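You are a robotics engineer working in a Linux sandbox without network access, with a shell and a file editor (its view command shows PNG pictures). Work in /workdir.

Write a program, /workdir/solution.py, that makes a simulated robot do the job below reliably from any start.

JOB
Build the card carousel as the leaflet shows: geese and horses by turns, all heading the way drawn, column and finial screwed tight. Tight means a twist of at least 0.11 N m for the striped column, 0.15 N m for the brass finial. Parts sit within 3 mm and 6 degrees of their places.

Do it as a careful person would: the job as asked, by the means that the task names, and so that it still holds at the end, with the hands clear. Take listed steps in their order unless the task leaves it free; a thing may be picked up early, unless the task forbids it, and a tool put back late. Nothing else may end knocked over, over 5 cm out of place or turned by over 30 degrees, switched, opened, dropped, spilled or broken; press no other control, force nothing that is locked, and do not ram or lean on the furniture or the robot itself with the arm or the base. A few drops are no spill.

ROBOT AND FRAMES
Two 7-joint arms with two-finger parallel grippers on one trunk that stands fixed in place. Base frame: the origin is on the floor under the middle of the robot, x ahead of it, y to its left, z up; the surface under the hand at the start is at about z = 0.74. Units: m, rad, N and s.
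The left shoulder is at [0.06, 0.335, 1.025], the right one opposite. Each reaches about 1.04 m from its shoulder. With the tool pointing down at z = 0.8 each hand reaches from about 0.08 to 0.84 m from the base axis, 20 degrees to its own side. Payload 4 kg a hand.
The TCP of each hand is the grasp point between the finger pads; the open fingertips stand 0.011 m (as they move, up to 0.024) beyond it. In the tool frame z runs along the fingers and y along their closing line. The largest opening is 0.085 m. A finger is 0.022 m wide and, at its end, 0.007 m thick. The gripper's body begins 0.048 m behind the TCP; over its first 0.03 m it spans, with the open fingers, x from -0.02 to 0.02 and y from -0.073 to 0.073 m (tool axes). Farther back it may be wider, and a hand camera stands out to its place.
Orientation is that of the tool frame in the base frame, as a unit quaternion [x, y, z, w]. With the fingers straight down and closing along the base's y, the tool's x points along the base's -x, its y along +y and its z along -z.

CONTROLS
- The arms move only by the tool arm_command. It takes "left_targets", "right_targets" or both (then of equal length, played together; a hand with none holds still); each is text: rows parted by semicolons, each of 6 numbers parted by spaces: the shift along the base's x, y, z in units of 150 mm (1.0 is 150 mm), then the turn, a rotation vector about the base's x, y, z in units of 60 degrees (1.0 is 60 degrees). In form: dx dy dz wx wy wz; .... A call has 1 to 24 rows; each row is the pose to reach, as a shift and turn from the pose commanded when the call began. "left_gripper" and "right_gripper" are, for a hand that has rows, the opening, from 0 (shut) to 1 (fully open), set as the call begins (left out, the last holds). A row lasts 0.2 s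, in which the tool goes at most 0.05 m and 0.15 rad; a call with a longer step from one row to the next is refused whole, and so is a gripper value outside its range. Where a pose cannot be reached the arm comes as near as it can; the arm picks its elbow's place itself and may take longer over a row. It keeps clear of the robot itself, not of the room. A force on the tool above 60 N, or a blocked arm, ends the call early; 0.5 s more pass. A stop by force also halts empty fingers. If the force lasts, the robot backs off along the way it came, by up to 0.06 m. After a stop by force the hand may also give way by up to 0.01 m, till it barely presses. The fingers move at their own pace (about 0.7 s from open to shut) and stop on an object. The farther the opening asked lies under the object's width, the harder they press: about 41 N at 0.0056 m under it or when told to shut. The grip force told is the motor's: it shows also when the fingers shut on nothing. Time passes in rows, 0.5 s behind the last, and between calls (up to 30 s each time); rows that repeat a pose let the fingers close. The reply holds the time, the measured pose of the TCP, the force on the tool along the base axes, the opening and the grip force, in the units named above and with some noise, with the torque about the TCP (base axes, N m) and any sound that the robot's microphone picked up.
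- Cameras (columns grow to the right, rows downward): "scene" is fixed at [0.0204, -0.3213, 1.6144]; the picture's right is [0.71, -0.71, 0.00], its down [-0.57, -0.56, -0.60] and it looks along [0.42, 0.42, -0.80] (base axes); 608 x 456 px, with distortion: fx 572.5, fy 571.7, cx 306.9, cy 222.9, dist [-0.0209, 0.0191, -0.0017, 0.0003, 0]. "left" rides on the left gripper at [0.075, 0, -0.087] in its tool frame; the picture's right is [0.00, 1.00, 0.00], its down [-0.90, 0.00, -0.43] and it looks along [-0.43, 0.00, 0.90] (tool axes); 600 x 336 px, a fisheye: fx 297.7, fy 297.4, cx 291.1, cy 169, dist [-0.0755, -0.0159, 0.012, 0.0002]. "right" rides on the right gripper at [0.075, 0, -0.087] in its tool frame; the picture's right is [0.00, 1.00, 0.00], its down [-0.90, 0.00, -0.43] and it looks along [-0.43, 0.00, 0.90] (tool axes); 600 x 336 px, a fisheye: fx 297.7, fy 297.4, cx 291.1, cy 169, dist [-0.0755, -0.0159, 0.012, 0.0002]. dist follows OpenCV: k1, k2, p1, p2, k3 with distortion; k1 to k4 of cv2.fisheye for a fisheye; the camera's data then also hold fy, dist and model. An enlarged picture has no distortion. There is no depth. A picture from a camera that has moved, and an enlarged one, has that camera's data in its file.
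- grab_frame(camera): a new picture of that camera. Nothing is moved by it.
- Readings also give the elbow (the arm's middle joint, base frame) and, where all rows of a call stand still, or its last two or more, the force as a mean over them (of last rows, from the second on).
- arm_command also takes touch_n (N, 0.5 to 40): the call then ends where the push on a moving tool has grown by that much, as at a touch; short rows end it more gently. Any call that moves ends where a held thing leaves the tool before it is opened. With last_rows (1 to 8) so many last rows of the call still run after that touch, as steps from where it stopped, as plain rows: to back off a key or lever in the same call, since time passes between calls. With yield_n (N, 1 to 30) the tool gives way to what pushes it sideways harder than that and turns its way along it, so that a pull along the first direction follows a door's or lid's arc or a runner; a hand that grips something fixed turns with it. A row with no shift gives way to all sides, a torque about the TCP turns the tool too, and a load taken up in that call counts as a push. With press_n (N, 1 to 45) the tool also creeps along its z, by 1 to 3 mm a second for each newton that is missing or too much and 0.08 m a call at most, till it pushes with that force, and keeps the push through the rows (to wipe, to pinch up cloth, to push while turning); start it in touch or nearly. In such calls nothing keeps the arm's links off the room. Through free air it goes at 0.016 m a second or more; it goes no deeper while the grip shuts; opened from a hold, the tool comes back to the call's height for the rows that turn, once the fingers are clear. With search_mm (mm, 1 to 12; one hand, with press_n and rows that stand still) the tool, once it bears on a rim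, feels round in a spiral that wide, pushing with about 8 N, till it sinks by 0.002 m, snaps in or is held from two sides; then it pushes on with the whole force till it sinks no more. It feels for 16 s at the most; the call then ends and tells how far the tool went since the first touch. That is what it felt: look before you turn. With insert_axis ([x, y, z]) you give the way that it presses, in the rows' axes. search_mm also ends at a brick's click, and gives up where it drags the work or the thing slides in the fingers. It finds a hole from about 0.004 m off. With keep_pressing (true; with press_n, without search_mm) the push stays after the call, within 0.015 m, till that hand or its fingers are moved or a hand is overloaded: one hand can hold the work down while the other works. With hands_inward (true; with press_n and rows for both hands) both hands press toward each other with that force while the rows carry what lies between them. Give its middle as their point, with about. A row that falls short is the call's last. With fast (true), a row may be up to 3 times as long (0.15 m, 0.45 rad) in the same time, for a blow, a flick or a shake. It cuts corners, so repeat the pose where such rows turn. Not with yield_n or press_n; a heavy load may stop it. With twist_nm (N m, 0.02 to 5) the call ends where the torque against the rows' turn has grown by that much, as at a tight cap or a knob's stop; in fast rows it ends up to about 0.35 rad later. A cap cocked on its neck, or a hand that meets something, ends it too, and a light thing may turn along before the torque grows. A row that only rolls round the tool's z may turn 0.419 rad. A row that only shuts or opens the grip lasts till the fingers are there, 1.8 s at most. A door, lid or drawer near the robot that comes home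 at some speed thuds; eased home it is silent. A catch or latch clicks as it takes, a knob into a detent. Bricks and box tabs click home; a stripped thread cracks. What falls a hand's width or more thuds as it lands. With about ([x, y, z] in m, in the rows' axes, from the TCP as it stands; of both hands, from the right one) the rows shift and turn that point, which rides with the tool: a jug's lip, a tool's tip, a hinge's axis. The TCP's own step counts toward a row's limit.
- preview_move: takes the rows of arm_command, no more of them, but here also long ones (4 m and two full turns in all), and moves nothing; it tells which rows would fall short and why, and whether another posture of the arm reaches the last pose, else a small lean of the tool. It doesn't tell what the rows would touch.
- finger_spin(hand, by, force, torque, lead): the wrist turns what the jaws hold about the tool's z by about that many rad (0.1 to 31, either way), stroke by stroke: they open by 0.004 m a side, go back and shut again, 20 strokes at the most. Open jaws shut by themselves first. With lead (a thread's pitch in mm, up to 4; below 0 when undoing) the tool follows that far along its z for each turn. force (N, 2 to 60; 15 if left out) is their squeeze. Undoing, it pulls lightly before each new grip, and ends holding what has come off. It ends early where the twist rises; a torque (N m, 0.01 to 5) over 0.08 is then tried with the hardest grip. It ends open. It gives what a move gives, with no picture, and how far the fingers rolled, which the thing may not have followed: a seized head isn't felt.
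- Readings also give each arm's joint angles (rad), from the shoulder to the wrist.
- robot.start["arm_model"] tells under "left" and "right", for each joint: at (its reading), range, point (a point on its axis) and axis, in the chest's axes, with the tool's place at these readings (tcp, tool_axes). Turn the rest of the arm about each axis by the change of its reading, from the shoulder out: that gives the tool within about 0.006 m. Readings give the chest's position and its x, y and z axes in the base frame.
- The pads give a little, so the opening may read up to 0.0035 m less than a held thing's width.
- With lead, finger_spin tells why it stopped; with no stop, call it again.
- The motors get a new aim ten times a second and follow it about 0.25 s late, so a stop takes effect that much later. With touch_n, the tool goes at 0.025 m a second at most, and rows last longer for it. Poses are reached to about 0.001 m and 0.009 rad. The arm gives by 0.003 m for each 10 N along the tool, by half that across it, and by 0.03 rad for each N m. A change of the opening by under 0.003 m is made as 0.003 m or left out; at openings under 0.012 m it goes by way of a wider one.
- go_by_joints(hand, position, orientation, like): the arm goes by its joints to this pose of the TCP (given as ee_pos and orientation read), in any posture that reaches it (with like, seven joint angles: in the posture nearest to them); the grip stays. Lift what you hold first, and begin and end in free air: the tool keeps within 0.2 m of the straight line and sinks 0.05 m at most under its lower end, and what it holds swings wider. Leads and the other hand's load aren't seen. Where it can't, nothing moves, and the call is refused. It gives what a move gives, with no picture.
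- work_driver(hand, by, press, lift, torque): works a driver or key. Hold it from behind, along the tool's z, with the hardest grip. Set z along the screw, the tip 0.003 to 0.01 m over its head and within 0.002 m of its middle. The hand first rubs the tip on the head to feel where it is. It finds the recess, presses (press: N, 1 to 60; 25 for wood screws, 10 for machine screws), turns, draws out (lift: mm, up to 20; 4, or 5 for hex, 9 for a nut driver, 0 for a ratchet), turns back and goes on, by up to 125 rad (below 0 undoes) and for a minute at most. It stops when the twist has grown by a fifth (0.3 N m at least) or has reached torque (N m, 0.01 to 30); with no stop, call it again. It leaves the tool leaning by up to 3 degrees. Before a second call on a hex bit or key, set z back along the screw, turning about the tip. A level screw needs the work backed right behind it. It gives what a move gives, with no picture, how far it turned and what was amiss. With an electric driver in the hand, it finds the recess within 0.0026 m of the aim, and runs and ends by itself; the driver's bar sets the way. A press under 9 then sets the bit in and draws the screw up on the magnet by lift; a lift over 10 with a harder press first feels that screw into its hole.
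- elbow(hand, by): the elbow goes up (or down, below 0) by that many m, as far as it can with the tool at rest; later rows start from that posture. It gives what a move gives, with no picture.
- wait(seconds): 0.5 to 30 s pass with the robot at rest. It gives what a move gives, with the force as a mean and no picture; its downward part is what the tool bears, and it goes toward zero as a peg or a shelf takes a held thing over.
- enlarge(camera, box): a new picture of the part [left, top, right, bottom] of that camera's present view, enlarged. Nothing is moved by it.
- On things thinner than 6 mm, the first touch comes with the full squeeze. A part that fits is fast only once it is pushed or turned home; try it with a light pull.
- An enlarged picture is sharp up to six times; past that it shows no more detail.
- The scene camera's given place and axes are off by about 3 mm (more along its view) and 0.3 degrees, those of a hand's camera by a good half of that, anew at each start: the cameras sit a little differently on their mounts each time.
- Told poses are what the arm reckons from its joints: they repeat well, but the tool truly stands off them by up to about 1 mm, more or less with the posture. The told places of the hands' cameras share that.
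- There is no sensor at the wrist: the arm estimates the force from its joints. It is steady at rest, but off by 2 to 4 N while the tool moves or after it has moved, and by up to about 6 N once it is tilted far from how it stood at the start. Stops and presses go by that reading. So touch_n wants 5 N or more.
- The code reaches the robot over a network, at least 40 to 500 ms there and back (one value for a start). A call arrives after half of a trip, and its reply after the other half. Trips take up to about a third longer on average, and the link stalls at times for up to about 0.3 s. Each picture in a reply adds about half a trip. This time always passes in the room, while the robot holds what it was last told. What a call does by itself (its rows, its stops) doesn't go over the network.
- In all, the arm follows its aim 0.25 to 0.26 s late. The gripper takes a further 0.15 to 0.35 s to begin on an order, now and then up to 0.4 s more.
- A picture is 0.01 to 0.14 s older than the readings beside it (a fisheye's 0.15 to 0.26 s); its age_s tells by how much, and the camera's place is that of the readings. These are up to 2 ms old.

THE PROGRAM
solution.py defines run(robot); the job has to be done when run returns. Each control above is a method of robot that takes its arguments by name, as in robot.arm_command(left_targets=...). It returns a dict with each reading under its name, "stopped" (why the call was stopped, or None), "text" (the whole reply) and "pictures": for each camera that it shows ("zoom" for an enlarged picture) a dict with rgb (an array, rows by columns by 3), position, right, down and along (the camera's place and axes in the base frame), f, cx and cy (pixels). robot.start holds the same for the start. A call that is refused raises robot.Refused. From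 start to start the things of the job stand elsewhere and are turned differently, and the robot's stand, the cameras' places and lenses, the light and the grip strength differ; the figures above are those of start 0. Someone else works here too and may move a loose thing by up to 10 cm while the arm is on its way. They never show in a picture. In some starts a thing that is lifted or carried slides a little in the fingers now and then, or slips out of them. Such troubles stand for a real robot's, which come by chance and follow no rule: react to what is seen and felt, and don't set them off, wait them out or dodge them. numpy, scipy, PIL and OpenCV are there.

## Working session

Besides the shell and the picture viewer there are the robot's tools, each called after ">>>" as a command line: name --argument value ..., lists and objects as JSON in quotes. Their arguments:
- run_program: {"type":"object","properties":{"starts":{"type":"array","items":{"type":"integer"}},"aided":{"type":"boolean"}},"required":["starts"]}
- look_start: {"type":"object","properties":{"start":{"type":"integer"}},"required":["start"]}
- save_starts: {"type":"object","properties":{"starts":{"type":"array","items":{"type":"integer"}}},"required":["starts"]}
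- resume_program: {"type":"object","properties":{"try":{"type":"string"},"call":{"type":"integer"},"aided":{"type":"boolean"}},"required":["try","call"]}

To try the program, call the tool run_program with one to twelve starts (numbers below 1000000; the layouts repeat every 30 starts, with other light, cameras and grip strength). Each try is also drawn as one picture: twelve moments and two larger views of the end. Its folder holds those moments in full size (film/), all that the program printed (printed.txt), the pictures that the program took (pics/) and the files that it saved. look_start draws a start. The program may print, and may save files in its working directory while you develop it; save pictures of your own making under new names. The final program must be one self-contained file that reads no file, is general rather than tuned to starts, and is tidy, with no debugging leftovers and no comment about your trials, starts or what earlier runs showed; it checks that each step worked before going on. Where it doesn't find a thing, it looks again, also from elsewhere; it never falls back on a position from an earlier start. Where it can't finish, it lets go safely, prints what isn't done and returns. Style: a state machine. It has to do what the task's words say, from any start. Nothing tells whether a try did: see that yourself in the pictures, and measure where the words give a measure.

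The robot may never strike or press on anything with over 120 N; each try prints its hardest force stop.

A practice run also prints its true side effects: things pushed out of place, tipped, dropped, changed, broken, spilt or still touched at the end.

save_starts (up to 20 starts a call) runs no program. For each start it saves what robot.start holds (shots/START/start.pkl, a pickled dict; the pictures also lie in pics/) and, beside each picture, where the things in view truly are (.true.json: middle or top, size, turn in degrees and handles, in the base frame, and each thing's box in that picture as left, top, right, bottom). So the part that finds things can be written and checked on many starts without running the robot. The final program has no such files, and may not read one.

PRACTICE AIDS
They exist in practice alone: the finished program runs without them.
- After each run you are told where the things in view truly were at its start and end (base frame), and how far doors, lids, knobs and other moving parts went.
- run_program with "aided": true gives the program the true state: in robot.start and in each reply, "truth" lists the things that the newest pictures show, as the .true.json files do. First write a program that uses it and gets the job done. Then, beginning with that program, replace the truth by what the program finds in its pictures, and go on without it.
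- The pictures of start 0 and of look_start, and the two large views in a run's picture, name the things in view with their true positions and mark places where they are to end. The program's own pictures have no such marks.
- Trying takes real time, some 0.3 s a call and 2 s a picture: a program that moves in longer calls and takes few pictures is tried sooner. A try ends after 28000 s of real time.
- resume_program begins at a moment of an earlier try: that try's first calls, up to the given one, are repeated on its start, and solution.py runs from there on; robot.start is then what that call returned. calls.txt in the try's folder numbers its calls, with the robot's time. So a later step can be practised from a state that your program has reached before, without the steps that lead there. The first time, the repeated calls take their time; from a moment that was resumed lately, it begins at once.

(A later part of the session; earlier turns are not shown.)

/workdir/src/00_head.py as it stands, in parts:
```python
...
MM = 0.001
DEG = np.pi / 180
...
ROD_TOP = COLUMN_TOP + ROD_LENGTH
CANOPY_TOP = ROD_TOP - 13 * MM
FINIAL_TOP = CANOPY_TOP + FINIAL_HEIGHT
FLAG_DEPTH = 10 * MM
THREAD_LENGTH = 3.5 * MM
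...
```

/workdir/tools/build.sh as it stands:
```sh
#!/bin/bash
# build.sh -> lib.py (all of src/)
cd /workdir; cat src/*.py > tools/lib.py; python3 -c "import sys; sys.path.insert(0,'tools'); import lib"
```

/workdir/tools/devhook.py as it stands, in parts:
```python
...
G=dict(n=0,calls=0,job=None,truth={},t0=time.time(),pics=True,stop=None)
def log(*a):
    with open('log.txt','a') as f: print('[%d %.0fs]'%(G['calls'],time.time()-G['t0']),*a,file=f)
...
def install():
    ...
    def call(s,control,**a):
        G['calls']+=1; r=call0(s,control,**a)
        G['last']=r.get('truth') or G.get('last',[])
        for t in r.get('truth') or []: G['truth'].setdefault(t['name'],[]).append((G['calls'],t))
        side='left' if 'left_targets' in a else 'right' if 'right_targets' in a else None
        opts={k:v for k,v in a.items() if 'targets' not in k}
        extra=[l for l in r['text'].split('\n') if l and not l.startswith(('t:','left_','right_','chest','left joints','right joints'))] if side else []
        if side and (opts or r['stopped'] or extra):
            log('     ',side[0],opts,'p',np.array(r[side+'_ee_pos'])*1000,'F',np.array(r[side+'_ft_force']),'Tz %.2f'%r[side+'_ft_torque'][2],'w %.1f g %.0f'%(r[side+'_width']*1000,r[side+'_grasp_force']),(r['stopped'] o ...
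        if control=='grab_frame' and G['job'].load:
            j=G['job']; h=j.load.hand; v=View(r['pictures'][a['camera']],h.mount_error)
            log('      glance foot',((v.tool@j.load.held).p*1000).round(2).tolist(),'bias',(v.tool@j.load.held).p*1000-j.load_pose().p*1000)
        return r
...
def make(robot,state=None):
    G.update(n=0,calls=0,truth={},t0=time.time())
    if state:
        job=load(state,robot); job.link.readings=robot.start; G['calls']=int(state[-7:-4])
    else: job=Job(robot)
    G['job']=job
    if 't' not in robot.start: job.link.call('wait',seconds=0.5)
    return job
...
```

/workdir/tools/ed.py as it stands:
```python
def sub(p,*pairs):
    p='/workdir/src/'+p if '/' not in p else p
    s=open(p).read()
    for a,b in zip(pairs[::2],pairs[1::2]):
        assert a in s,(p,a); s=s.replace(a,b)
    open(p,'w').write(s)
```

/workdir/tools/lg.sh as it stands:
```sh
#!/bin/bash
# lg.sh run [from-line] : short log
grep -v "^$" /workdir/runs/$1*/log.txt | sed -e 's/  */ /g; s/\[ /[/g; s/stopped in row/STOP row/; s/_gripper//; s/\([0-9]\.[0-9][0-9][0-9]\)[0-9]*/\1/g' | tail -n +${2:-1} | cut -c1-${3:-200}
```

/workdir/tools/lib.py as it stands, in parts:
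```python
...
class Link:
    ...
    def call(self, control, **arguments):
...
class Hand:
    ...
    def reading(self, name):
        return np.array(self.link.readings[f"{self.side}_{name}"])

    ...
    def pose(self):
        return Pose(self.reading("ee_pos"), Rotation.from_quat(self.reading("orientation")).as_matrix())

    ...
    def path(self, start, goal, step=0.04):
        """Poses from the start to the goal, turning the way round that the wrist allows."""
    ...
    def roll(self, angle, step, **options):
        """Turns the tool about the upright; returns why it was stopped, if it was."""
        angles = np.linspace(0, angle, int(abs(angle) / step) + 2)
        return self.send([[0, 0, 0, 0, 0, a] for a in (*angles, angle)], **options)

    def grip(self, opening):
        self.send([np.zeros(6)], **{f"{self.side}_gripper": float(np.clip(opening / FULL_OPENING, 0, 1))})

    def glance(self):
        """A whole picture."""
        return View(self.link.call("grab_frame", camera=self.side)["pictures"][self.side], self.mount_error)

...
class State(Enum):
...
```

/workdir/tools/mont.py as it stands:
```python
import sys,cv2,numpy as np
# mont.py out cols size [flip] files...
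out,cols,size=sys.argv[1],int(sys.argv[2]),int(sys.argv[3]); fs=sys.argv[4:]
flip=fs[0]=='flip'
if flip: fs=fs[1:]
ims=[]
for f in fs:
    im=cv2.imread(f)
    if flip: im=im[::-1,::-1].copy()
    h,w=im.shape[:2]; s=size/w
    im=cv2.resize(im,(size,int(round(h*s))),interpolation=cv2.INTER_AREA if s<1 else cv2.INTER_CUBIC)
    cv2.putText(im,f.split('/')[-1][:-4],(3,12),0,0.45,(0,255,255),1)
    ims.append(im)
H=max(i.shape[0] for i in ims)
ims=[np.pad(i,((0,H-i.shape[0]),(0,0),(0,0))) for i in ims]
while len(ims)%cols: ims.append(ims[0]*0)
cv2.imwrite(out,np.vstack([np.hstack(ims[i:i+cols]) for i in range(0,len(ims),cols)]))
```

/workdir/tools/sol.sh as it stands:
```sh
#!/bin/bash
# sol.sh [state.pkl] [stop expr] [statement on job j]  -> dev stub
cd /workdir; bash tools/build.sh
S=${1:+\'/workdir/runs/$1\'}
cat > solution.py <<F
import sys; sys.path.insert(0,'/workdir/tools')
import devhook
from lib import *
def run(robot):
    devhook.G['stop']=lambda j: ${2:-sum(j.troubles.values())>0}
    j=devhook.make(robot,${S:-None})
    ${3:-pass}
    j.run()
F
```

```bash
cd /workdir && tools/lg.sh 031
```

```text
[291 0s] == PICK canopy 9 t=548
[295 4s] f001_canopy_measure sup 0.99 p [495.9 145.7 749. ] d [-1.1 -3.3 0. ] loc [-1.1 -3.3 0. ] rot [0. 0. 0.]
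[295 4s] plan 0.25 right z [0.12, 0.12, -0.98] x [0.7, 0.7, 0.17]
[297 8s] r {'right': 0.423} p [493.5 143.6 846.5] F [1.9 0.7 3.6] Tz -0.09 w 36.0 g 0 
[298 9s] f002_canopy_measure sup 0.82 p [496.2 145.7 749. ] d [0.4 -0.1 0. ] loc [0.4 -0.1 0. ] rot [0. 0. 0.]
[300 11s] r {'touch_n': 10} p [494.8 143.5 809.8] F [2.3 1.3 1.6] Tz 0.03 w 36.0 g 0 
[301 13s] r {'right': 0.0} p [494.7 143.5 809.8] F [2.2 0.5 1.7] Tz 0.04 w 24.1 g 20 
[302 18s] == MOUNT canopy 9 t=568
[304 22s] f003_canopy_locate_carousel sup 0.71 p [468.1 -116. 0. ] d [0.6 0.8 0. ] loc [0.4 0.9 0. ] rot [0. 0. 2.3]
[305 23s] f004_canopy_measure_mouth sup 0.94 p [467.3 -116.6 930.5] d [-0.8 -0.6 0. ] loc [0.1 -1. 0. ] rot [0. 0. 0.]
[308 27s] f005_canopy_measure_load sup 0.97 p [467.6 -117.5 954.5] d [-0.2 -0.6 0.4] loc [0.4 -0.4 0.4] rot [0. -0.2 0. ]
[309 28s] glance foot [467.55, -117.32, 954.59] bias [0.2 0.1 -0.1]
[310 30s] r {'touch_n': 9} p [464.2 -115.2 999.4] F [0.7 0.4 -0.5] Tz -0.08 w 24.1 g 20 
[311 31s] glance foot [467.07, -116.25, 939.02] bias [0.3 -0.1 0. ]
[312 33s] r {'touch_n': 9} p [464.2 -115.4 993.4] F [1.7 0.9 0.6] Tz -0.13 w 24.1 g 20 
[313 34s] glance foot [467.4, -116.64, 932.81] bias [0.6 -0.3 -0.2]
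[314 41s] r {'touch_n': 6} p [464.6 -115.6 970.4] F [1.6 1.1 1.5] Tz -0.01 w 24.1 g 20 
[315 51s] r {'touch_n': 6} p [464.7 -116.1 947.9] F [1.3 -0.8 1.9] Tz 0.04 w 24.1 g 19 
[316 60s] r {'touch_n': 6} p [464.5 -116.1 932.4] F [-0.4 1. 1.2] Tz -0.13 w 24.1 g 20 STOP row 16 (right hand): the force on the tool changed by as much as was asked; the 
[317 66s] r {'touch_n': 8} p [464.6 -116. 932.4] F [-0.4 1. 1.3] Tz -0.13 w 24.1 g 20 STOP row 5 (right hand): the force on the tool changed by as much as was asked; the 
[318 68s] r {'right': 0.423} p [464.6 -116. 932.4] F [-0.4 1.2 0.9] Tz -0.14 w 36.0 g 0 
[319 69s] == CHECK canopy 9 t=596
[321 71s] f006_canopy_locate_carousel sup 0.43 p [465.6 -115.8 0. ] d [-2.5 0.1 0. ] loc [-2.5 -0.4 0. ] rot [0. 0. 0.]
[322 72s] f007_canopy_check sup 0.50 p [465.7 -115.5 869.6] d [0.9 0.9 0.1] loc [-0.4 1.3 0.1] rot [0.4 0.2 -0. ]
[322 72s] == PICK finial 10 t=598
[322 72s] truth [('dec', 786, 0), ('goo', 824, 0), ('hor', 824, 0), ('goo', 824, 4)]
[324 74s] f008_finial_measure sup 0.57 p [326.2 -162.9 749. ] d [1.2 -1.9 0. ] loc [1.2 -1.9 0. ] rot [0. 0. 0.]
[324 74s] plan 0.48 left z [0.0, 0.0, -1.0] x [-0.5, -0.87, 0.0]
[328 81s] l {'left': 0.423} p [326. -162.9 824.8] F [-1.1 -1.4 -1. ] Tz 0.05 w 36.5 g 0 
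[329 82s] f009_finial_measure sup 0.91 p [324.1 -162.9 749. ] d [-2.1 -0. 0. ] loc [-2.1 -0. 0. ] rot [0. 0. 0.]
[331 84s] l {'touch_n': 10} p [324.2 -162.9 774.7] F [-1.2 -0.3 -0.8] Tz 0.03 w 36.5 g 0 
[332 86s] l {'left': 0.0} p [324.5 -162.9 775.2] F [-1.1 -0.2 -0.4] Tz 0.00 w 23.5 g 20 
[333 89s] == MOUNT finial 10 t=621
[336 94s] f010_finial_locate_carousel sup 0.35 p [466.8 -117.5 0. ] d [1.2 -1.7 0. ] loc [1.5 -1.4 0. ] rot [0. 0. 0.]
[337 95s] f011_finial_measure_mouth sup 0.92 p [466.9 -117. 930.5] d [0.1 0.5 0. ] loc [0.3 -0.4 0. ] rot [0. 0. 0.]
[339 97s] f012_finial_measure_load sup 0.98 p [465. -117.3 954.5] d [-1.3 -0.4 -1.1] loc [0.6 1.2 -1.1] rot [0.1 0.1 -0. ]
[340 98s] glance foot [464.77, -117.3, 954.66] bias [-0.7 -0.3 0.2]
[341 100s] l {'touch_n': 9} p [468.1 -116.2 965.4] F [-2. -2.6 -0.6] Tz 0.20 w 23.5 g 19 
[342 100s] glance foot [467.07, -117.15, 938.45] bias [-0. -0.6 0.3]
[343 102s] l {'touch_n': 9} p [468.3 -116.7 959.9] F [-1.8 -2.1 0.1] Tz 0.23 w 23.5 g 20 
[344 102s] glance foot [467.24, -117.21, 933.16] bias [-0.1 -0.1 0.6]
[345 108s] l {'touch_n': 6} p [467.4 -116.5 950. ] F [-1.2 0.3 1. ] Tz 0.28 w 23.5 g 20 STOP row 13 (left hand): the force on the tool changed by as much as was asked; the 
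[346 111s] l {'left': 0.423} p [468.4 -117. 949.6] F [-1. -0.4 1. ] Tz 0.20 w 36.5 g 0 
[347 112s] == SCREW finial 10 t=641
[350 117s] r {'right': 0.423} p [467. -116.9 995.9] F [1.4 0.2 1.2] Tz -0.10 w 36.0 g 0 
[351 118s] f013_finial_measure sup 0.81 p [468.1 -117.1 921. ] d [1.2 -0.1 0. ] loc [-0.9 -0.8 0. ] rot [0. 0. 0.]
[353 120s] r {'touch_n': 10} p [468. -116.7 946.7] F [1.8 2.5 1.2] Tz 0.01 w 36.0 g 0 
[354 123s] r {'right': 0.0} p [467.7 -117.1 946.7] F [0.8 -0.7 1.8] Tz -0.02 w 23.5 g 20 
[355 143s] r {'press_n': 6.0, 'twist_nm': 0.25} p [467.5 -115.1 946. ] F [-2.3 0.4 6.4] Tz -0.02 w 23.5 g 20 
[356 147s] r {'right': 0.423} p [467.6 -115. 945.9] F [1.7 -0.7 0.8] Tz -0.07 w 36.0 g 0 
[359 152s] r {'right': 0.0} p [467.6 -116.6 946.6] F [1.8 0.5 -0.3] Tz -0.05 w 23.5 g 20 
[360 173s] r {'press_n': 6.0, 'twist_nm': 0.25} p [467.3 -114.9 946. ] F [0.6 1.2 4.3] Tz 0.02 w 23.5 g 20 
[361 177s] r {'right': 0.423} p [467.3 -114.8 946.1] F [2. 0.3 -1.2] Tz -0.01 w 36.5 g 0 
[364 184s] r {'right': 0.0} p [468.5 -116.7 947.1] F [1.9 -1.3 1. ] Tz 0.07 w 23.5 g 20 
[365 206s] r {'press_n': 6.0, 'twist_nm': 0.25} p [467.4 -115. 946.2] F [0.5 3.4 5.1] Tz -0.14 w 23.5 g 20 
[366 211s] r {'right': 0.423} p [467.4 -114.9 946.2] F [1.6 0.3 -0.1] Tz -0.16 w 36.5 g 0 
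[369 218s] r {'right': 0.0} p [468.6 -117. 946.9] F [-0.7 -1.9 0.3] Tz -0.11 w 23.5 g 20 
[370 246s] r {'press_n': 6.0, 'twist_nm': 0.25} p [467. -115.6 946.2] F [1.1 1.3 0.2] Tz -0.03 w 23.5 g 20 STOP row 17 (right hand): the torque grew by the amount asked; the commanded pose is 
[371 259s] r {'press_n': 6.0} p [467.4 -115.1 946.2] F [0.5 -0.2 7.5] Tz 0.02 w 23.5 g 20 
[372 265s] r {'right': 0.423} p [467.4 -115.2 946.2] F [1.8 0.4 1.5] Tz 0.01 w 36.0 g 0 
[375 271s] r {'right': 0.0} p [468.1 -116.5 946.7] F [3.1 1.4 2.7] Tz -0.05 w 23.5 g 20 
[376 303s] r {'press_n': 6.0, 'twist_nm': 0.25} p [467.8 -115.6 946. ] F [3.1 0.4 4.3] Tz -0.02 w 23.5 g 19 
[377 307s] r {'right': 0.423} p [467.8 -116.7 943.6] F [2.4 0.2 0.5] Tz 0.00 w 36.5 g 0 
[380 314s] r {'right': 0.0} p [468.7 -116.9 946.7] F [1.9 -0.4 1.2] Tz -0.04 w 23.5 g 20 
[381 346s] r {'press_n': 6.0, 'twist_nm': 0.25} p [467.8 -115.5 945.1] F [-0.1 1.8 3.9] Tz -0.10 w 23.5 g 20 
[382 349s] r {'right': 0.423} p [468. -117.1 942.4] F [0.9 0. 1.5] Tz -0.17 w 36.5 g 0 
[385 358s] r {'right': 0.0} p [468.2 -116.5 947.9] F [3.5 0.9 1. ] Tz -0.03 w 23.5 g 20 
[386 379s] r {'press_n': 6.0, 'twist_nm': 0.25} p [467.5 -116.5 945.3] F [0. 0.7 2.2] Tz 0.01 w 23.5 g 20 STOP row 13 (right hand): the torque grew by the amount asked; the commanded pose is 
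[387 388s] r {'press_n': 6.0} p [468.2 -115.9 943.5] F [-0.5 1. 6.1] Tz 0.18 w 23.5 g 20 
[388 391s] r {'right': 0.423} p [467.9 -116.5 941.6] F [3.2 0.1 0.7] Tz -0.03 w 36.5 g 0 
[389 392s] == CHECK finial 10 t=760
[391 394s] f014_finial_locate_carousel sup 0.43 p [467.2 -115.4 0. ] d [0.4 2.2 0. ] loc [-0. 2.2 0. ] rot [0. 0. 0.]
[392 395s] f015_finial_check sup 0.98 p [467.7 -115.7 918.3] d [-0.8 -0.8 0.8] loc [0. 1.2 0.8] rot [-0.2 -0.3 -0. ]
[392 395s] == PICK flag 11 t=763
[392 395s] truth [('dec', 786, 0), ('goo', 824, 0), ('hor', 824, 0), ('goo', 824, 4)]
[394 398s] f016_flag_measure sup 0.69 p [330.9 -358.7 749. ] d [-2.1 2.3 0. ] loc [-2.4 -2. 0. ] rot [4.2 0.5 -1.9]
[394 398s] plan 0.43 right z [-0.01, 0.56, -0.83] x [-0.0, -0.83, -0.56]
[396 402s] r {'right': 0.223} p [332.1 -369.7 857.1] F [0.4 -1.4 -0.3] Tz 0.12 w 19.7 g 0 
[397 403s] f017_flag_measure sup 0.68 p [331.8 -358.7 749. ] d [0.9 -0. -0. ] loc [0. 0.9 0. ] rot [-0. -0.5 -0.8]
[399 405s] r {'touch_n': 10} p [331. -369.7 810.7] F [-0.1 0.3 0.7] Tz 0.04 w 19.7 g 0 
[400 406s] r {'right': 0.0} p [331.5 -369.8 811. ] F [-0.2 0.6 0.6] Tz 0.01 w 4.9 g 18 
[401 409s] == MOUNT flag 11 t=780
[404 415s] f018_flag_locate_carousel sup 0.61 p [469. -114.4 0. ] d [1.7 1. 0. ] loc [1.5 1.3 0. ] rot [0. 0. 0.]
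[405 416s] f019_flag_measure_mouth sup 1.00 p [469.1 -114.1 944.5] d [0.1 0.3 0. ] loc [-0.3 0.1 0. ] rot [0. 0. 0.]
[407 419s] f020_flag_measure_mouth sup 1.00 p [468.3 -113.8 944.5] d [-0.8 0.2 0. ] loc [-0.2 -0.8 0. ] rot [0. 0. 0.]
[407 419s] f021_flag_measure_load sup 0.91 p [469.2 -115.2 969. ] d [-0.4 -0.7 0. ] loc [0.7 -0.4 -0. ] rot [-0. -0. 0.]
[408 420s] glance foot [469.08, -115.17, 969.04] bias [0.2 0.1 -0.5]
[409 422s] r {'touch_n': 9} p [468.4 -119.9 1015. ] F [0.3 -1. 1.9] Tz -0.02 w 4.9 g 17 
[410 423s] glance foot [468.06, -114.15, 952.28] bias [0.1 -0.1 -0.1]
[411 426s] r {'touch_n': 9} p [468.6 -119.9 1010.4] F [-0.6 0.7 0.9] Tz -0.03 w 4.9 g 17 
[412 427s] glance foot [468.15, -114.28, 947.13] bias [0.2 -0.3 -0.6]
[413 430s] r {'touch_n': 6} p [468.9 -119.2 1010.3] F [1.5 -1.4 0.9] Tz 0.12 w 4.9 g 17 STOP row 3 (right hand): the force on the tool changed by as much as was asked; the 
[414 436s] r {'touch_n': 8} p [468.8 -119.4 1010.1] F [0.8 -1.4 1.8] Tz 0.03 w 4.9 g 18 STOP row 5 (right hand): the force on the tool changed by as much as was asked; the 
[416 441s] f022_flag_measure_mouth sup 0.97 p [468.2 -113.5 944.5] d [-0. 0.3 0. ] loc [-0.3 -0. 0. ] rot [0. 0. 0.]
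[416 441s] f023_flag_measure_load sup 0.93 p [468.1 -109.8 969. ] d [-0. 3.5 0. ] loc [-3.5 -0. -0. ] rot [-0. -0. -0.]
[417 442s] glance foot [468.19, -109.83, 968.92] bias [0.3 0. -0.1]
[418 444s] r {'touch_n': 9} p [468.4 -123.3 1018.4] F [0.5 -0.9 1.6] Tz 0.06 w 4.9 g 17 
[419 445s] glance foot [468.41, -113.69, 952.56] bias [0.3 0.1 -0.3]
[420 446s] r {'touch_n': 9} p [468. -122.7 1013.1] F [2.1 -1.9 1.4] Tz 0.06 w 4.9 g 17 
[421 447s] glance foot [468.01, -113.06, 947.09] bias [0.3 0.1 -0.4]
[422 455s] r {'touch_n': 6} p [468.1 -122.6 997. ] F [1.9 -1. 2.5] Tz 0.17 w 4.9 g 17 
[423 458s] r {'right': 0.223} p [468.1 -122.7 996.1] F [1.1 -1.6 0.9] Tz 0.09 w 18.8 g 0 
[424 459s] == CHECK flag 11 t=808
[427 467s] f024_flag_locate_carousel sup 0.42 p [469.9 -116.8 0. ] d [0.9 -2.5 0. ] loc [1.4 -2.2 0. ] rot [0. 0. 0.]
[428 467s] f025_flag_check sup 0.85 p [469.3 -116.7 936.2] d [-0.2 -0.7 1.7] loc [0.7 -0.1 1.7] rot [-1.4 -0.3 0.1]
[428 467s] == FINISH flag 12 t=818
[428 467s] truth [('dec', 786, 0), ('goo', 824, 0), ('hor', 824, 0), ('goo', 824, 4)]
```

View /workdir/runs/031_start13/film.png

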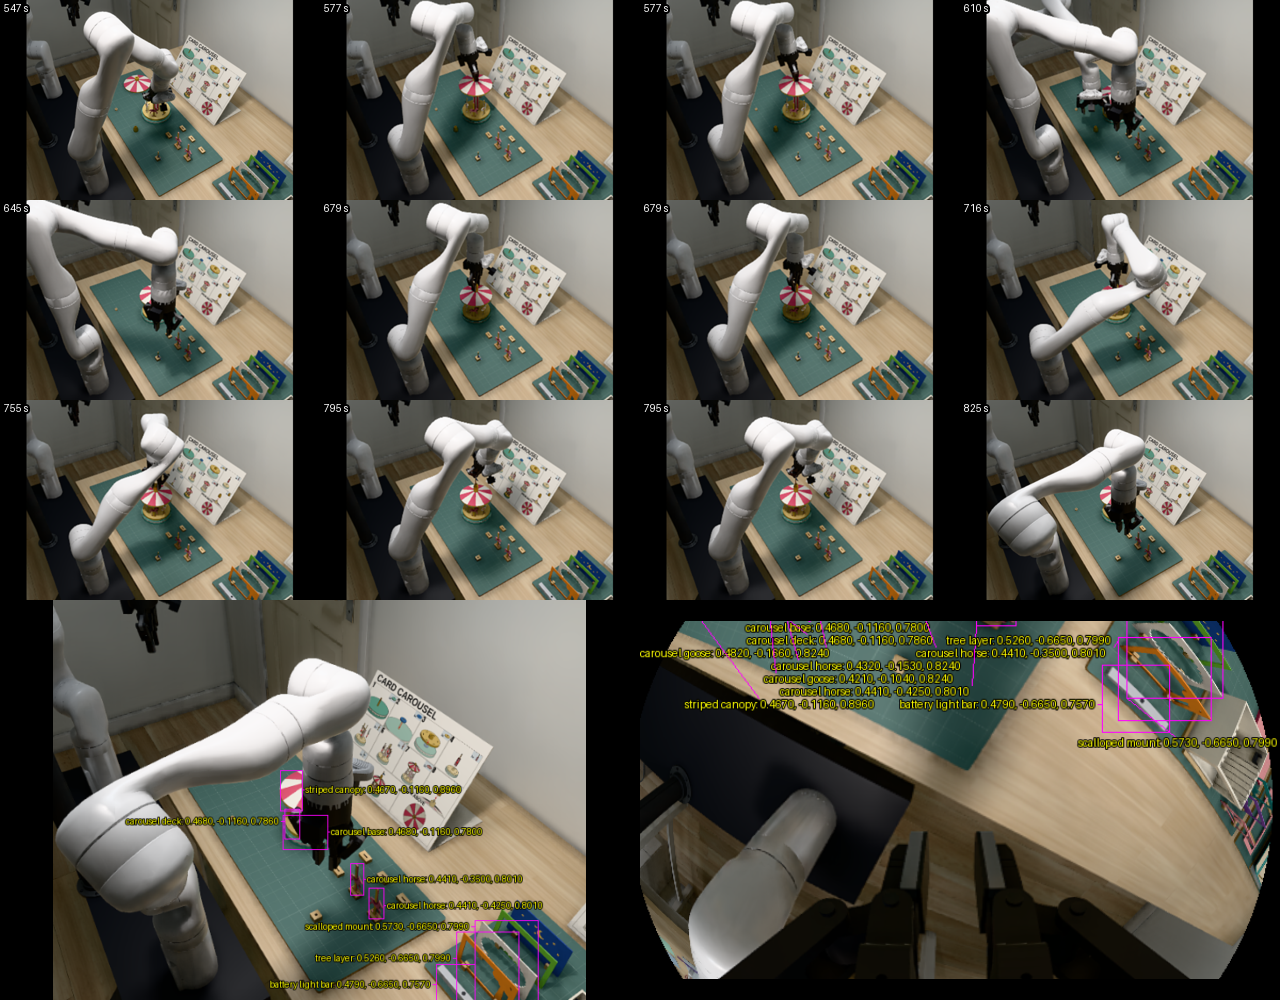

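```bash
cd /workdir/runs/031_start13 && python3 ../../tools/mont.py /tmp/m.jpg 4 400 f003*.jpg f005*.jpg f006*.jpg f007*.jpg f008*.jpg f009*.jpg f010*.jpg f012*.jpg f013*.jpg f014*.jpg f015*.jpg f025*.jpg
```

```text
(no output)
```

View /tmp/m.jpg

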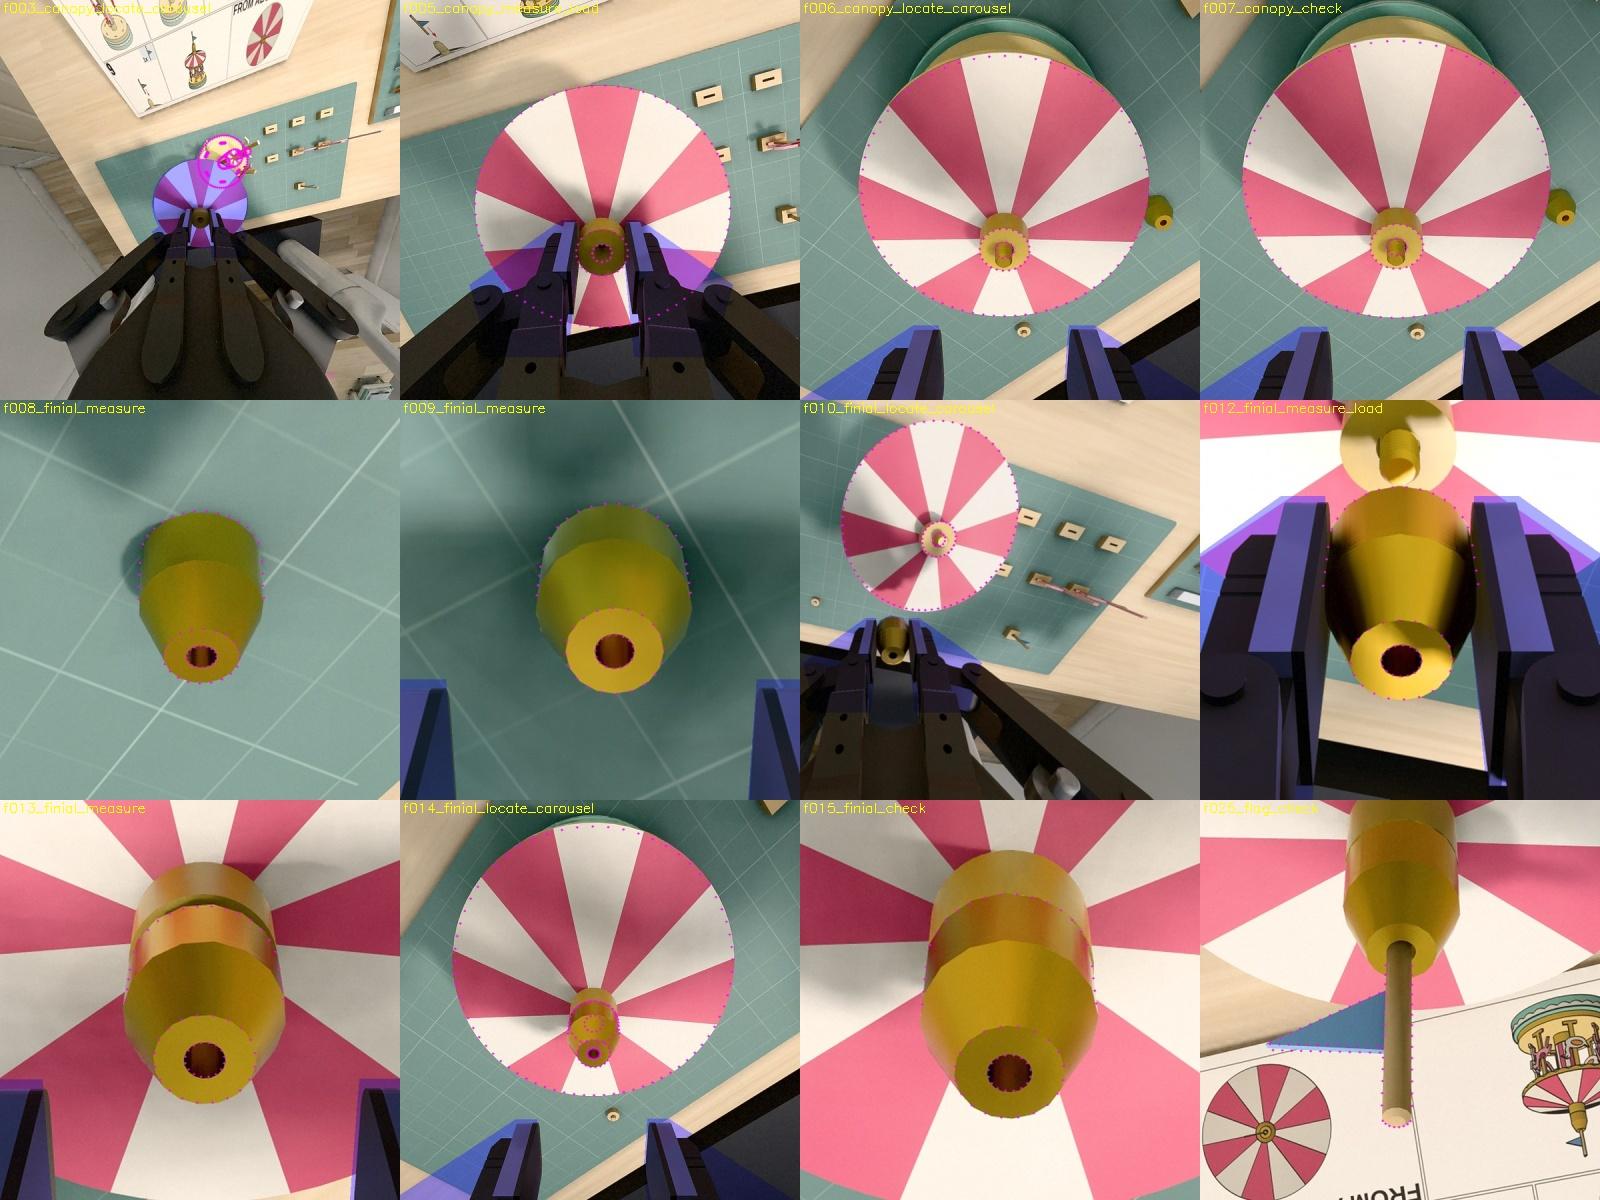

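```bash
cd /workdir
python3 - <<'EOF'
import sys; sys.path.insert(0,'tools')
from ed import sub
sub('00_head.py','CANOPY_TOP = ROD_TOP - 13 * MM','CANOPY_TOP = ROD_TOP - 10.5 * MM','FLAG_DEPTH = 10 * MM','FLAG_DEPTH = 13 * MM')
EOF
bash tools/build.sh
cat > solution.py <<'EOF'
import sys; sys.path.insert(0,'/workdir/tools')
import devhook
from devhook import log,G
from lib import *
def run(robot):
    j=devhook.make(robot,'/workdir/runs/031_start13/state_389.pkl'); G['calls']=385
    h=j.hands[1]
    def tr():
        h.link.call('grab_frame',camera='scene'); a=G['last']; h.glance(); 
        log('T',[(t['name'][-6:],t['yaw'],t['centre'][2]) for t in a+G['last'] if t['name'][-4:] in('nial','base','nopy','lumn')], 'hand',round(h.pose.yaw/DEG,1),'Tz',h.reading('ft_torque')[2].round(2),'w',round(h.width*1000,1))
    tr()
    h.roll(-90*DEG,0.16,press_n=6); tr()
    for k in range(12):
        h.roll(-5*DEG,0.07,press_n=8); tr()
    h.grip(0.036); tr()
EOF
```

```text
(no output)
```

>>> resume_program --try "031_start13" --call 385 --aided true

```text
start 13: the program ran to its end; ended at 782 s after 44 calls; force stops 1, the hardest at 79 N; side effects: none; picture: runs/032_start13/film.png
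truly, at the start (base frame, m): carousel base middle [0.467, -0.12, 0.78], turned -90.0 degrees; plastic washer middle [0.302, 0.016, 0.759], turned -90.0 degrees; carousel deck middle [0.289, 0.139, 0.762], turned -161.0 degrees; carousel goose middle [0.441, -0.275, 0.801], turned -90.0 degrees; carousel horse middle [0.441, -0.35, 0.801], turned -90.0 degrees; carousel goose middle [0.521, -0.425, 0.801], turned -90.0 degrees; carousel horse middle [0.521, -0.275, 0.801], turned -90.0 degrees; carousel goose middle [0.521, -0.35, 0.801], turned -90.0 degrees; carousel horse middle [0.441, -0.425, 0.801], turned -90.0 degrees; striped canopy middle [0.495, 0.145, 0.773], turned -90.0 degrees; pennant flag middle [0.331, -0.372, 0.777], turned -90.0 degrees; striped column middle [0.507, 0.015, 0.814], turned -90.0 degrees; brass finial middle [0.325, -0.162, 0.762], turned 128.0 degrees; carousel project board middle [0.412, -0.12, 0.751], turned -90.0 degrees; carousel leaflet middle [0.757, -0.12, 0.873], turned -88.0 degrees; scalloped mount middle [0.573, -0.665, 0.799], turned -90.0 degrees
truly, at the end (base frame, m): carousel base middle [0.457, -0.121, 0.78], turned -96.0 degrees; carousel deck middle [0.457, -0.122, 0.786], turned -111.0 degrees; carousel goose middle [0.501, -0.087, 0.823], turned 129.0 degrees; carousel horse middle [0.441, -0.35, 0.801], turned -90.0 degrees; carousel goose middle [0.533, -0.163, 0.763], turned -33.0 degrees; carousel horse middle [0.45, -0.148, 0.798], turned -65.0 degrees; carousel goose middle [0.45, -0.083, 0.786], turned 74.0 degrees; carousel horse middle [0.441, -0.425, 0.801], turned -90.0 degrees; striped canopy middle [0.476, 0.11, 0.773], turned -102.0 degrees; pennant flag middle [0.331, -0.372, 0.777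], turned -90.0 degrees; striped column middle [0.457, -0.121, 0.865], turned 9.0 degrees; brass finial middle [0.486, -0.125, 0.794], turned 27.0 degrees; carousel leaflet middle [0.757, -0.12, 0.873], turned -88.0 degrees; carousel project board middle [0.412, -0.119, 0.751], turned -90.0 degrees
```

```bash
cd /workdir && tools/lg.sh 032; sed -n 1,3p runs/031*/calls.txt | cut -c1-200; sed -n 383,390p runs/031*/calls.txt | cut -c1-120
```

```text
[387 1s] T [('l base', -96.0, 0.78), ('canopy', -102.0, 0.773), ('column', 9.0, 0.865), ('finial', 27.0, 0.794), ('l base', -96.0, 0.78), ('canopy', -102.0, 0.773), ('column', 9.0, 0.865), ('finial', 
[388 4s] r {'press_n': 6} p [609. 31.4 766.2] F [1.7 -0.6 8. ] Tz -0.05 w 0.0 g 16 ['stops so far: 1, the hardest at 79 N']
[390 5s] T [('l base', -96.0, 0.78), ('canopy', -102.0, 0.773), ('column', 9.0, 0.865), ('finial', 27.0, 0.794), ('l base', -96.0, 0.78), ('canopy', -102.0, 0.773), ('column', 9.0, 0.865), ('finial', 
[391 6s] r {'press_n': 8} p [609. 31.4 766.2] F [1.7 -1.4 7.4] Tz -0.10 w 0.0 g 16 ['stops so far: 1, the hardest at 79 N']
[393 7s] T [('l base', -96.0, 0.78), ('canopy', -102.0, 0.773), ('column', 9.0, 0.865), ('finial', 27.0, 0.794), ('l base', -96.0, 0.78), ('canopy', -102.0, 0.773), ('column', 9.0, 0.865), ('finial', 
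[394 8s] r {'press_n': 8} p [608.9 31.2 766.2] F [2.8 -2.2 8.6] Tz -0.10 w 0.0 g 16 ['stops so far: 1, the hardest at 79 N']
[396 10s] T [('l base', -96.0, 0.78), ('canopy', -102.0, 0.773), ('column', 9.0, 0.865), ('finial', 27.0, 0.794), ('l base', -96.0, 0.78), ('canopy', -102.0, 0.773), ('column', 9.0, 0.865), ('finial',
[397 11s] r {'press_n': 8} p [609.2 30.7 766.1] F [2.6 -2.7 8.5] Tz -0.07 w 0.0 g 16 ['stops so far: 1, the hardest at 79 N']
[399 12s] T [('l base', -96.0, 0.78), ('canopy', -102.0, 0.773), ('column', 9.0, 0.865), ('finial', 27.0, 0.794), ('l base', -96.0, 0.78), ('canopy', -102.0, 0.773), ('column', 9.0, 0.865), ('finial',
[400 13s] r {'press_n': 8} p [609.2 30.6 766. ] F [4. -3. 8.4] Tz -0.03 w 0.0 g 16 ['stops so far: 1, the hardest at 79 N']
[402 15s] T [('l base', -96.0, 0.78), ('canopy', -102.0, 0.773), ('column', 9.0, 0.865), ('finial', 27.0, 0.794), ('l base', -96.0, 0.78), ('canopy', -102.0, 0.773), ('column', 9.0, 0.865), ('finial',
[403 16s] r {'press_n': 8} p [609.2 30.6 766. ] F [0.9 -3.5 8.2] Tz 0.02 w 0.0 g 16 ['stops so far: 1, the hardest at 79 N']
[405 17s] T [('l base', -96.0, 0.78), ('canopy', -102.0, 0.773), ('column', 9.0, 0.865), ('finial', 27.0, 0.794), ('l base', -96.0, 0.78), ('canopy', -102.0, 0.773), ('column', 9.0, 0.865), ('finial',
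[406 18s] r {'press_n': 8} p [609.1 30.7 766.1] F [1.9 -4. 10. ] Tz -0.01 w 0.0 g 16 ['stops so far: 1, the hardest at 79 N']
[408 19s] T [('l base', -96.0, 0.78), ('canopy', -102.0, 0.773), ('column', 9.0, 0.865), ('finial', 27.0, 0.794), ('l base', -96.0, 0.78), ('canopy', -102.0, 0.773), ('column', 9.0, 0.865), ('finial',
[409 20s] r {'press_n': 8} p [609. 30.7 766.1] F [0.7 -2.8 7.3] Tz 0.03 w 0.0 g 16 ['stops so far: 1, the hardest at 79 N']
[411 22s] T [('l base', -96.0, 0.78), ('canopy', -102.0, 0.773), ('column', 9.0, 0.865), ('finial', 27.0, 0.794), ('l base', -96.0, 0.78), ('canopy', -102.0, 0.773), ('column', 9.0, 0.865), ('finial',
[412 23s] r {'press_n': 8} p [609. 30.7 766.1] F [2.2 -3.6 8.9] Tz -0.02 w 0.0 g 16 ['stops so far: 1, the hardest at 79 N']
[414 24s] T [('l base', -96.0, 0.78), ('canopy', -102.0, 0.773), ('column', 9.0, 0.865), ('finial', 27.0, 0.794), ('l base', -96.0, 0.78), ('canopy', -102.0, 0.773), ('column', 9.0, 0.865), ('finial',
[415 25s] r {'press_n': 8} p [608.7 30.9 766.1] F [0.9 -1.5 7. ] Tz 0.09 w 0.0 g 16 ['stops so far: 1, the hardest at 79 N']
[417 26s] T [('l base', -96.0, 0.78), ('canopy', -102.0, 0.773), ('column', 9.0, 0.865), ('finial', 27.0, 0.794), ('l base', -96.0, 0.78), ('canopy', -102.0, 0.773), ('column', 9.0, 0.865), ('finial',
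[418 27s] r {'press_n': 8} p [608.7 31.1 766. ] F [1.3 -2.1 8.9] Tz 0.01 w 0.0 g 16 ['stops so far: 1, the hardest at 79 N']
[420 28s] T [('l base', -96.0, 0.78), ('canopy', -102.0, 0.773), ('column', 9.0, 0.865), ('finial', 27.0, 0.794), ('l base', -96.0, 0.78), ('canopy', -102.0, 0.773), ('column', 9.0, 0.865), ('finial',
[421 30s] r {'press_n': 8} p [608.1 31.3 766.1] F [0.7 -2.6 9.2] Tz 0.08 w 0.0 g 16 ['stops so far: 1, the hardest at 79 N']
[423 31s] T [('l base', -96.0, 0.78), ('canopy', -102.0, 0.773), ('column', 9.0, 0.865), ('finial', 27.0, 0.794), ('l base', -96.0, 0.78), ('canopy', -102.0, 0.773), ('column', 9.0, 0.865), ('finial',
[424 32s] r {'press_n': 8} p [607.9 31.3 766.1] F [-1. -1.6 10.7] Tz 0.05 w 0.0 g 16 ['stops so far: 1, the hardest at 79 N']
[426 33s] T [('l base', -96.0, 0.78), ('canopy', -102.0, 0.773), ('column', 9.0, 0.865), ('finial', 27.0, 0.794), ('l base', -96.0, 0.78), ('canopy', -102.0, 0.773), ('column', 9.0, 0.865), ('finial',
[427 34s] r {'right': 0.423} p [608.2 31.6 766. ] F [2.8 0.6 -0.1] Tz 0.00 w 36.0 g 0 ['stops so far: 1, the hardest at 79 N']
[429 36s] T [('l base', -96.0, 0.78), ('canopy', -102.0, 0.773), ('column', 9.0, 0.865), ('finial', 27.0, 0.794), ('l base', -96.0, 0.78), ('canopy', -102.0, 0.773), ('column', 9.0, 0.865), ('finial',
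1 5.5 s arm_command
2 7.4 s arm_command
3 13.0 s arm_command
383 747.0 s arm_command
384 748.2 s arm_command
385 749.5 s arm_command
386 754.6 s arm_command
387 757.3 s arm_command
388 758.7 s arm_command
389 760.5 s arm_command
390 763.2 s arm_command
```

View /workdir/runs/032_start13/film.png

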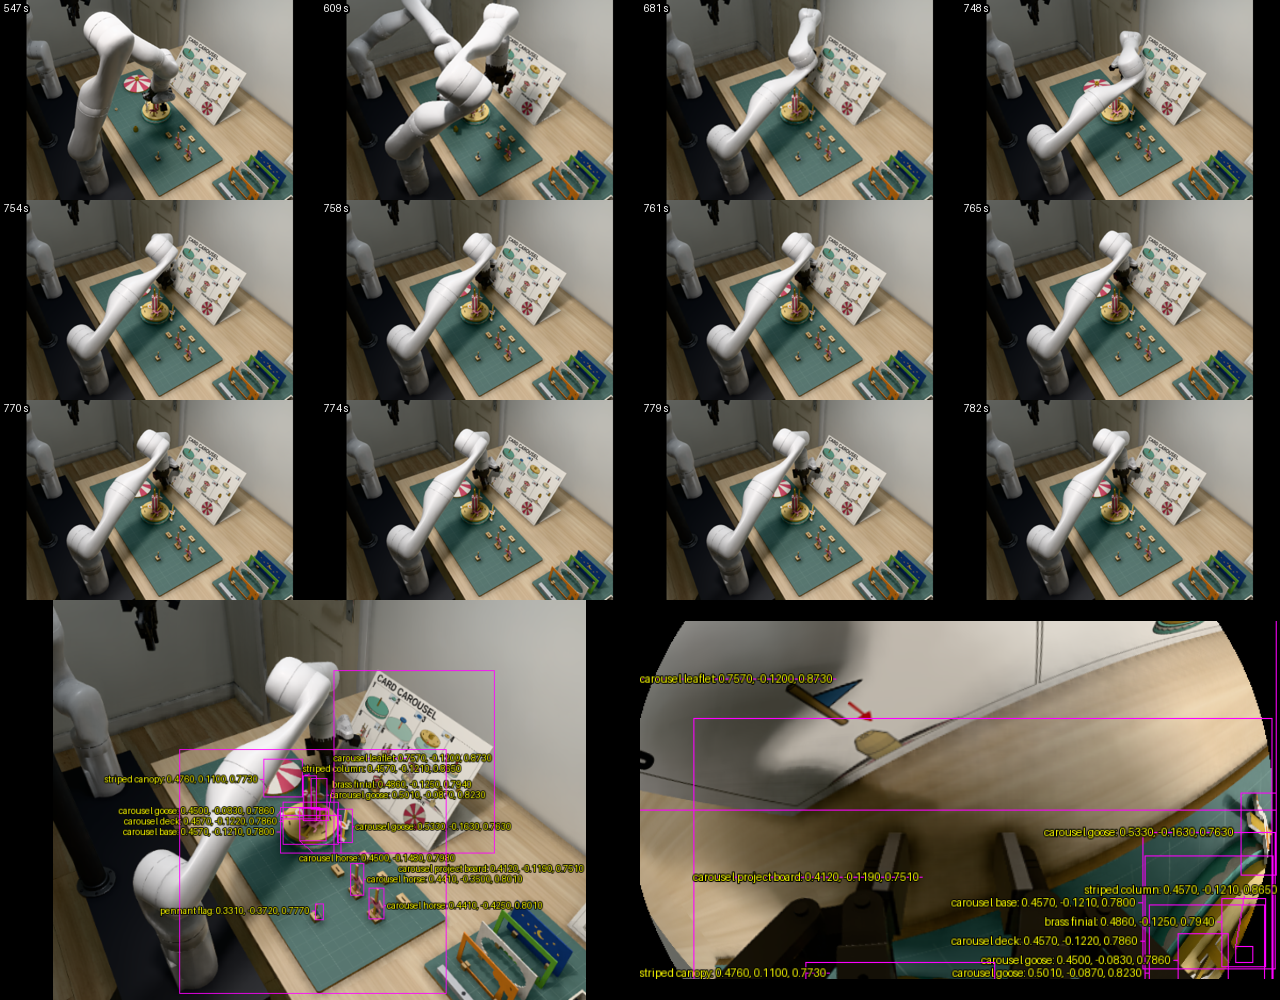

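```bash
cd /workdir && for r in 029 031 032; do echo $r; sed -n '200p;230p;260p;291p;295p;300p;305p;320p;385p' runs/$r*/calls.txt | tr '\n' '|'; echo; done; diff <(cut -d' ' -f1,2 runs/031*/calls.txt) <(cut -d' ' -f1,2 runs/032*/calls.txt) | head -8
```

```text
029
200 390.6 s arm_command|230 444.2 s enlarge|260 496.4 s enlarge|291 548.0 s enlarge|295 559.4 s arm_command|300 566.9 s arm_command|
031
200 390.6 s arm_command|230 444.2 s enlarge|260 496.4 s enlarge|291 548.0 s enlarge|295 553.9 s enlarge|300 564.0 s arm_command|305 571.3 s enlarge|320 598.3 s arm_command|385 749.5 s arm_command|
032
200 390.6 s arm_command|230 444.2 s enlarge|260 496.4 s enlarge|291 548.0 s enlarge|295 553.9 s enlarge|300 564.0 s arm_command|305 570.0 s enlarge|320 597.4 s arm_command|385 747.2 s arm_command|
303,429c303,429
< 303 570.5
< 304 570.7
< 305 571.3
< 306 572.6
< 307 574.1
< 308 574.4
< 309 574.8
```

```bash
cd /workdir
python3 - <<'EOF'
import sys; sys.path.insert(0,'tools')
from ed import sub
sub('/workdir/tools/devhook.py',"""or '')
        if control=='grab_frame'""","""or '',[(t['name'][-6:],t['yaw']) for t in r.get('truth') or [] if t['name'][-4:] in('nial','base','lumn')] if G['job'].state is State.SCREW else '')
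        if control=='grab_frame'""")
EOF
tools/sol.sh
```

```text
(no output)
```

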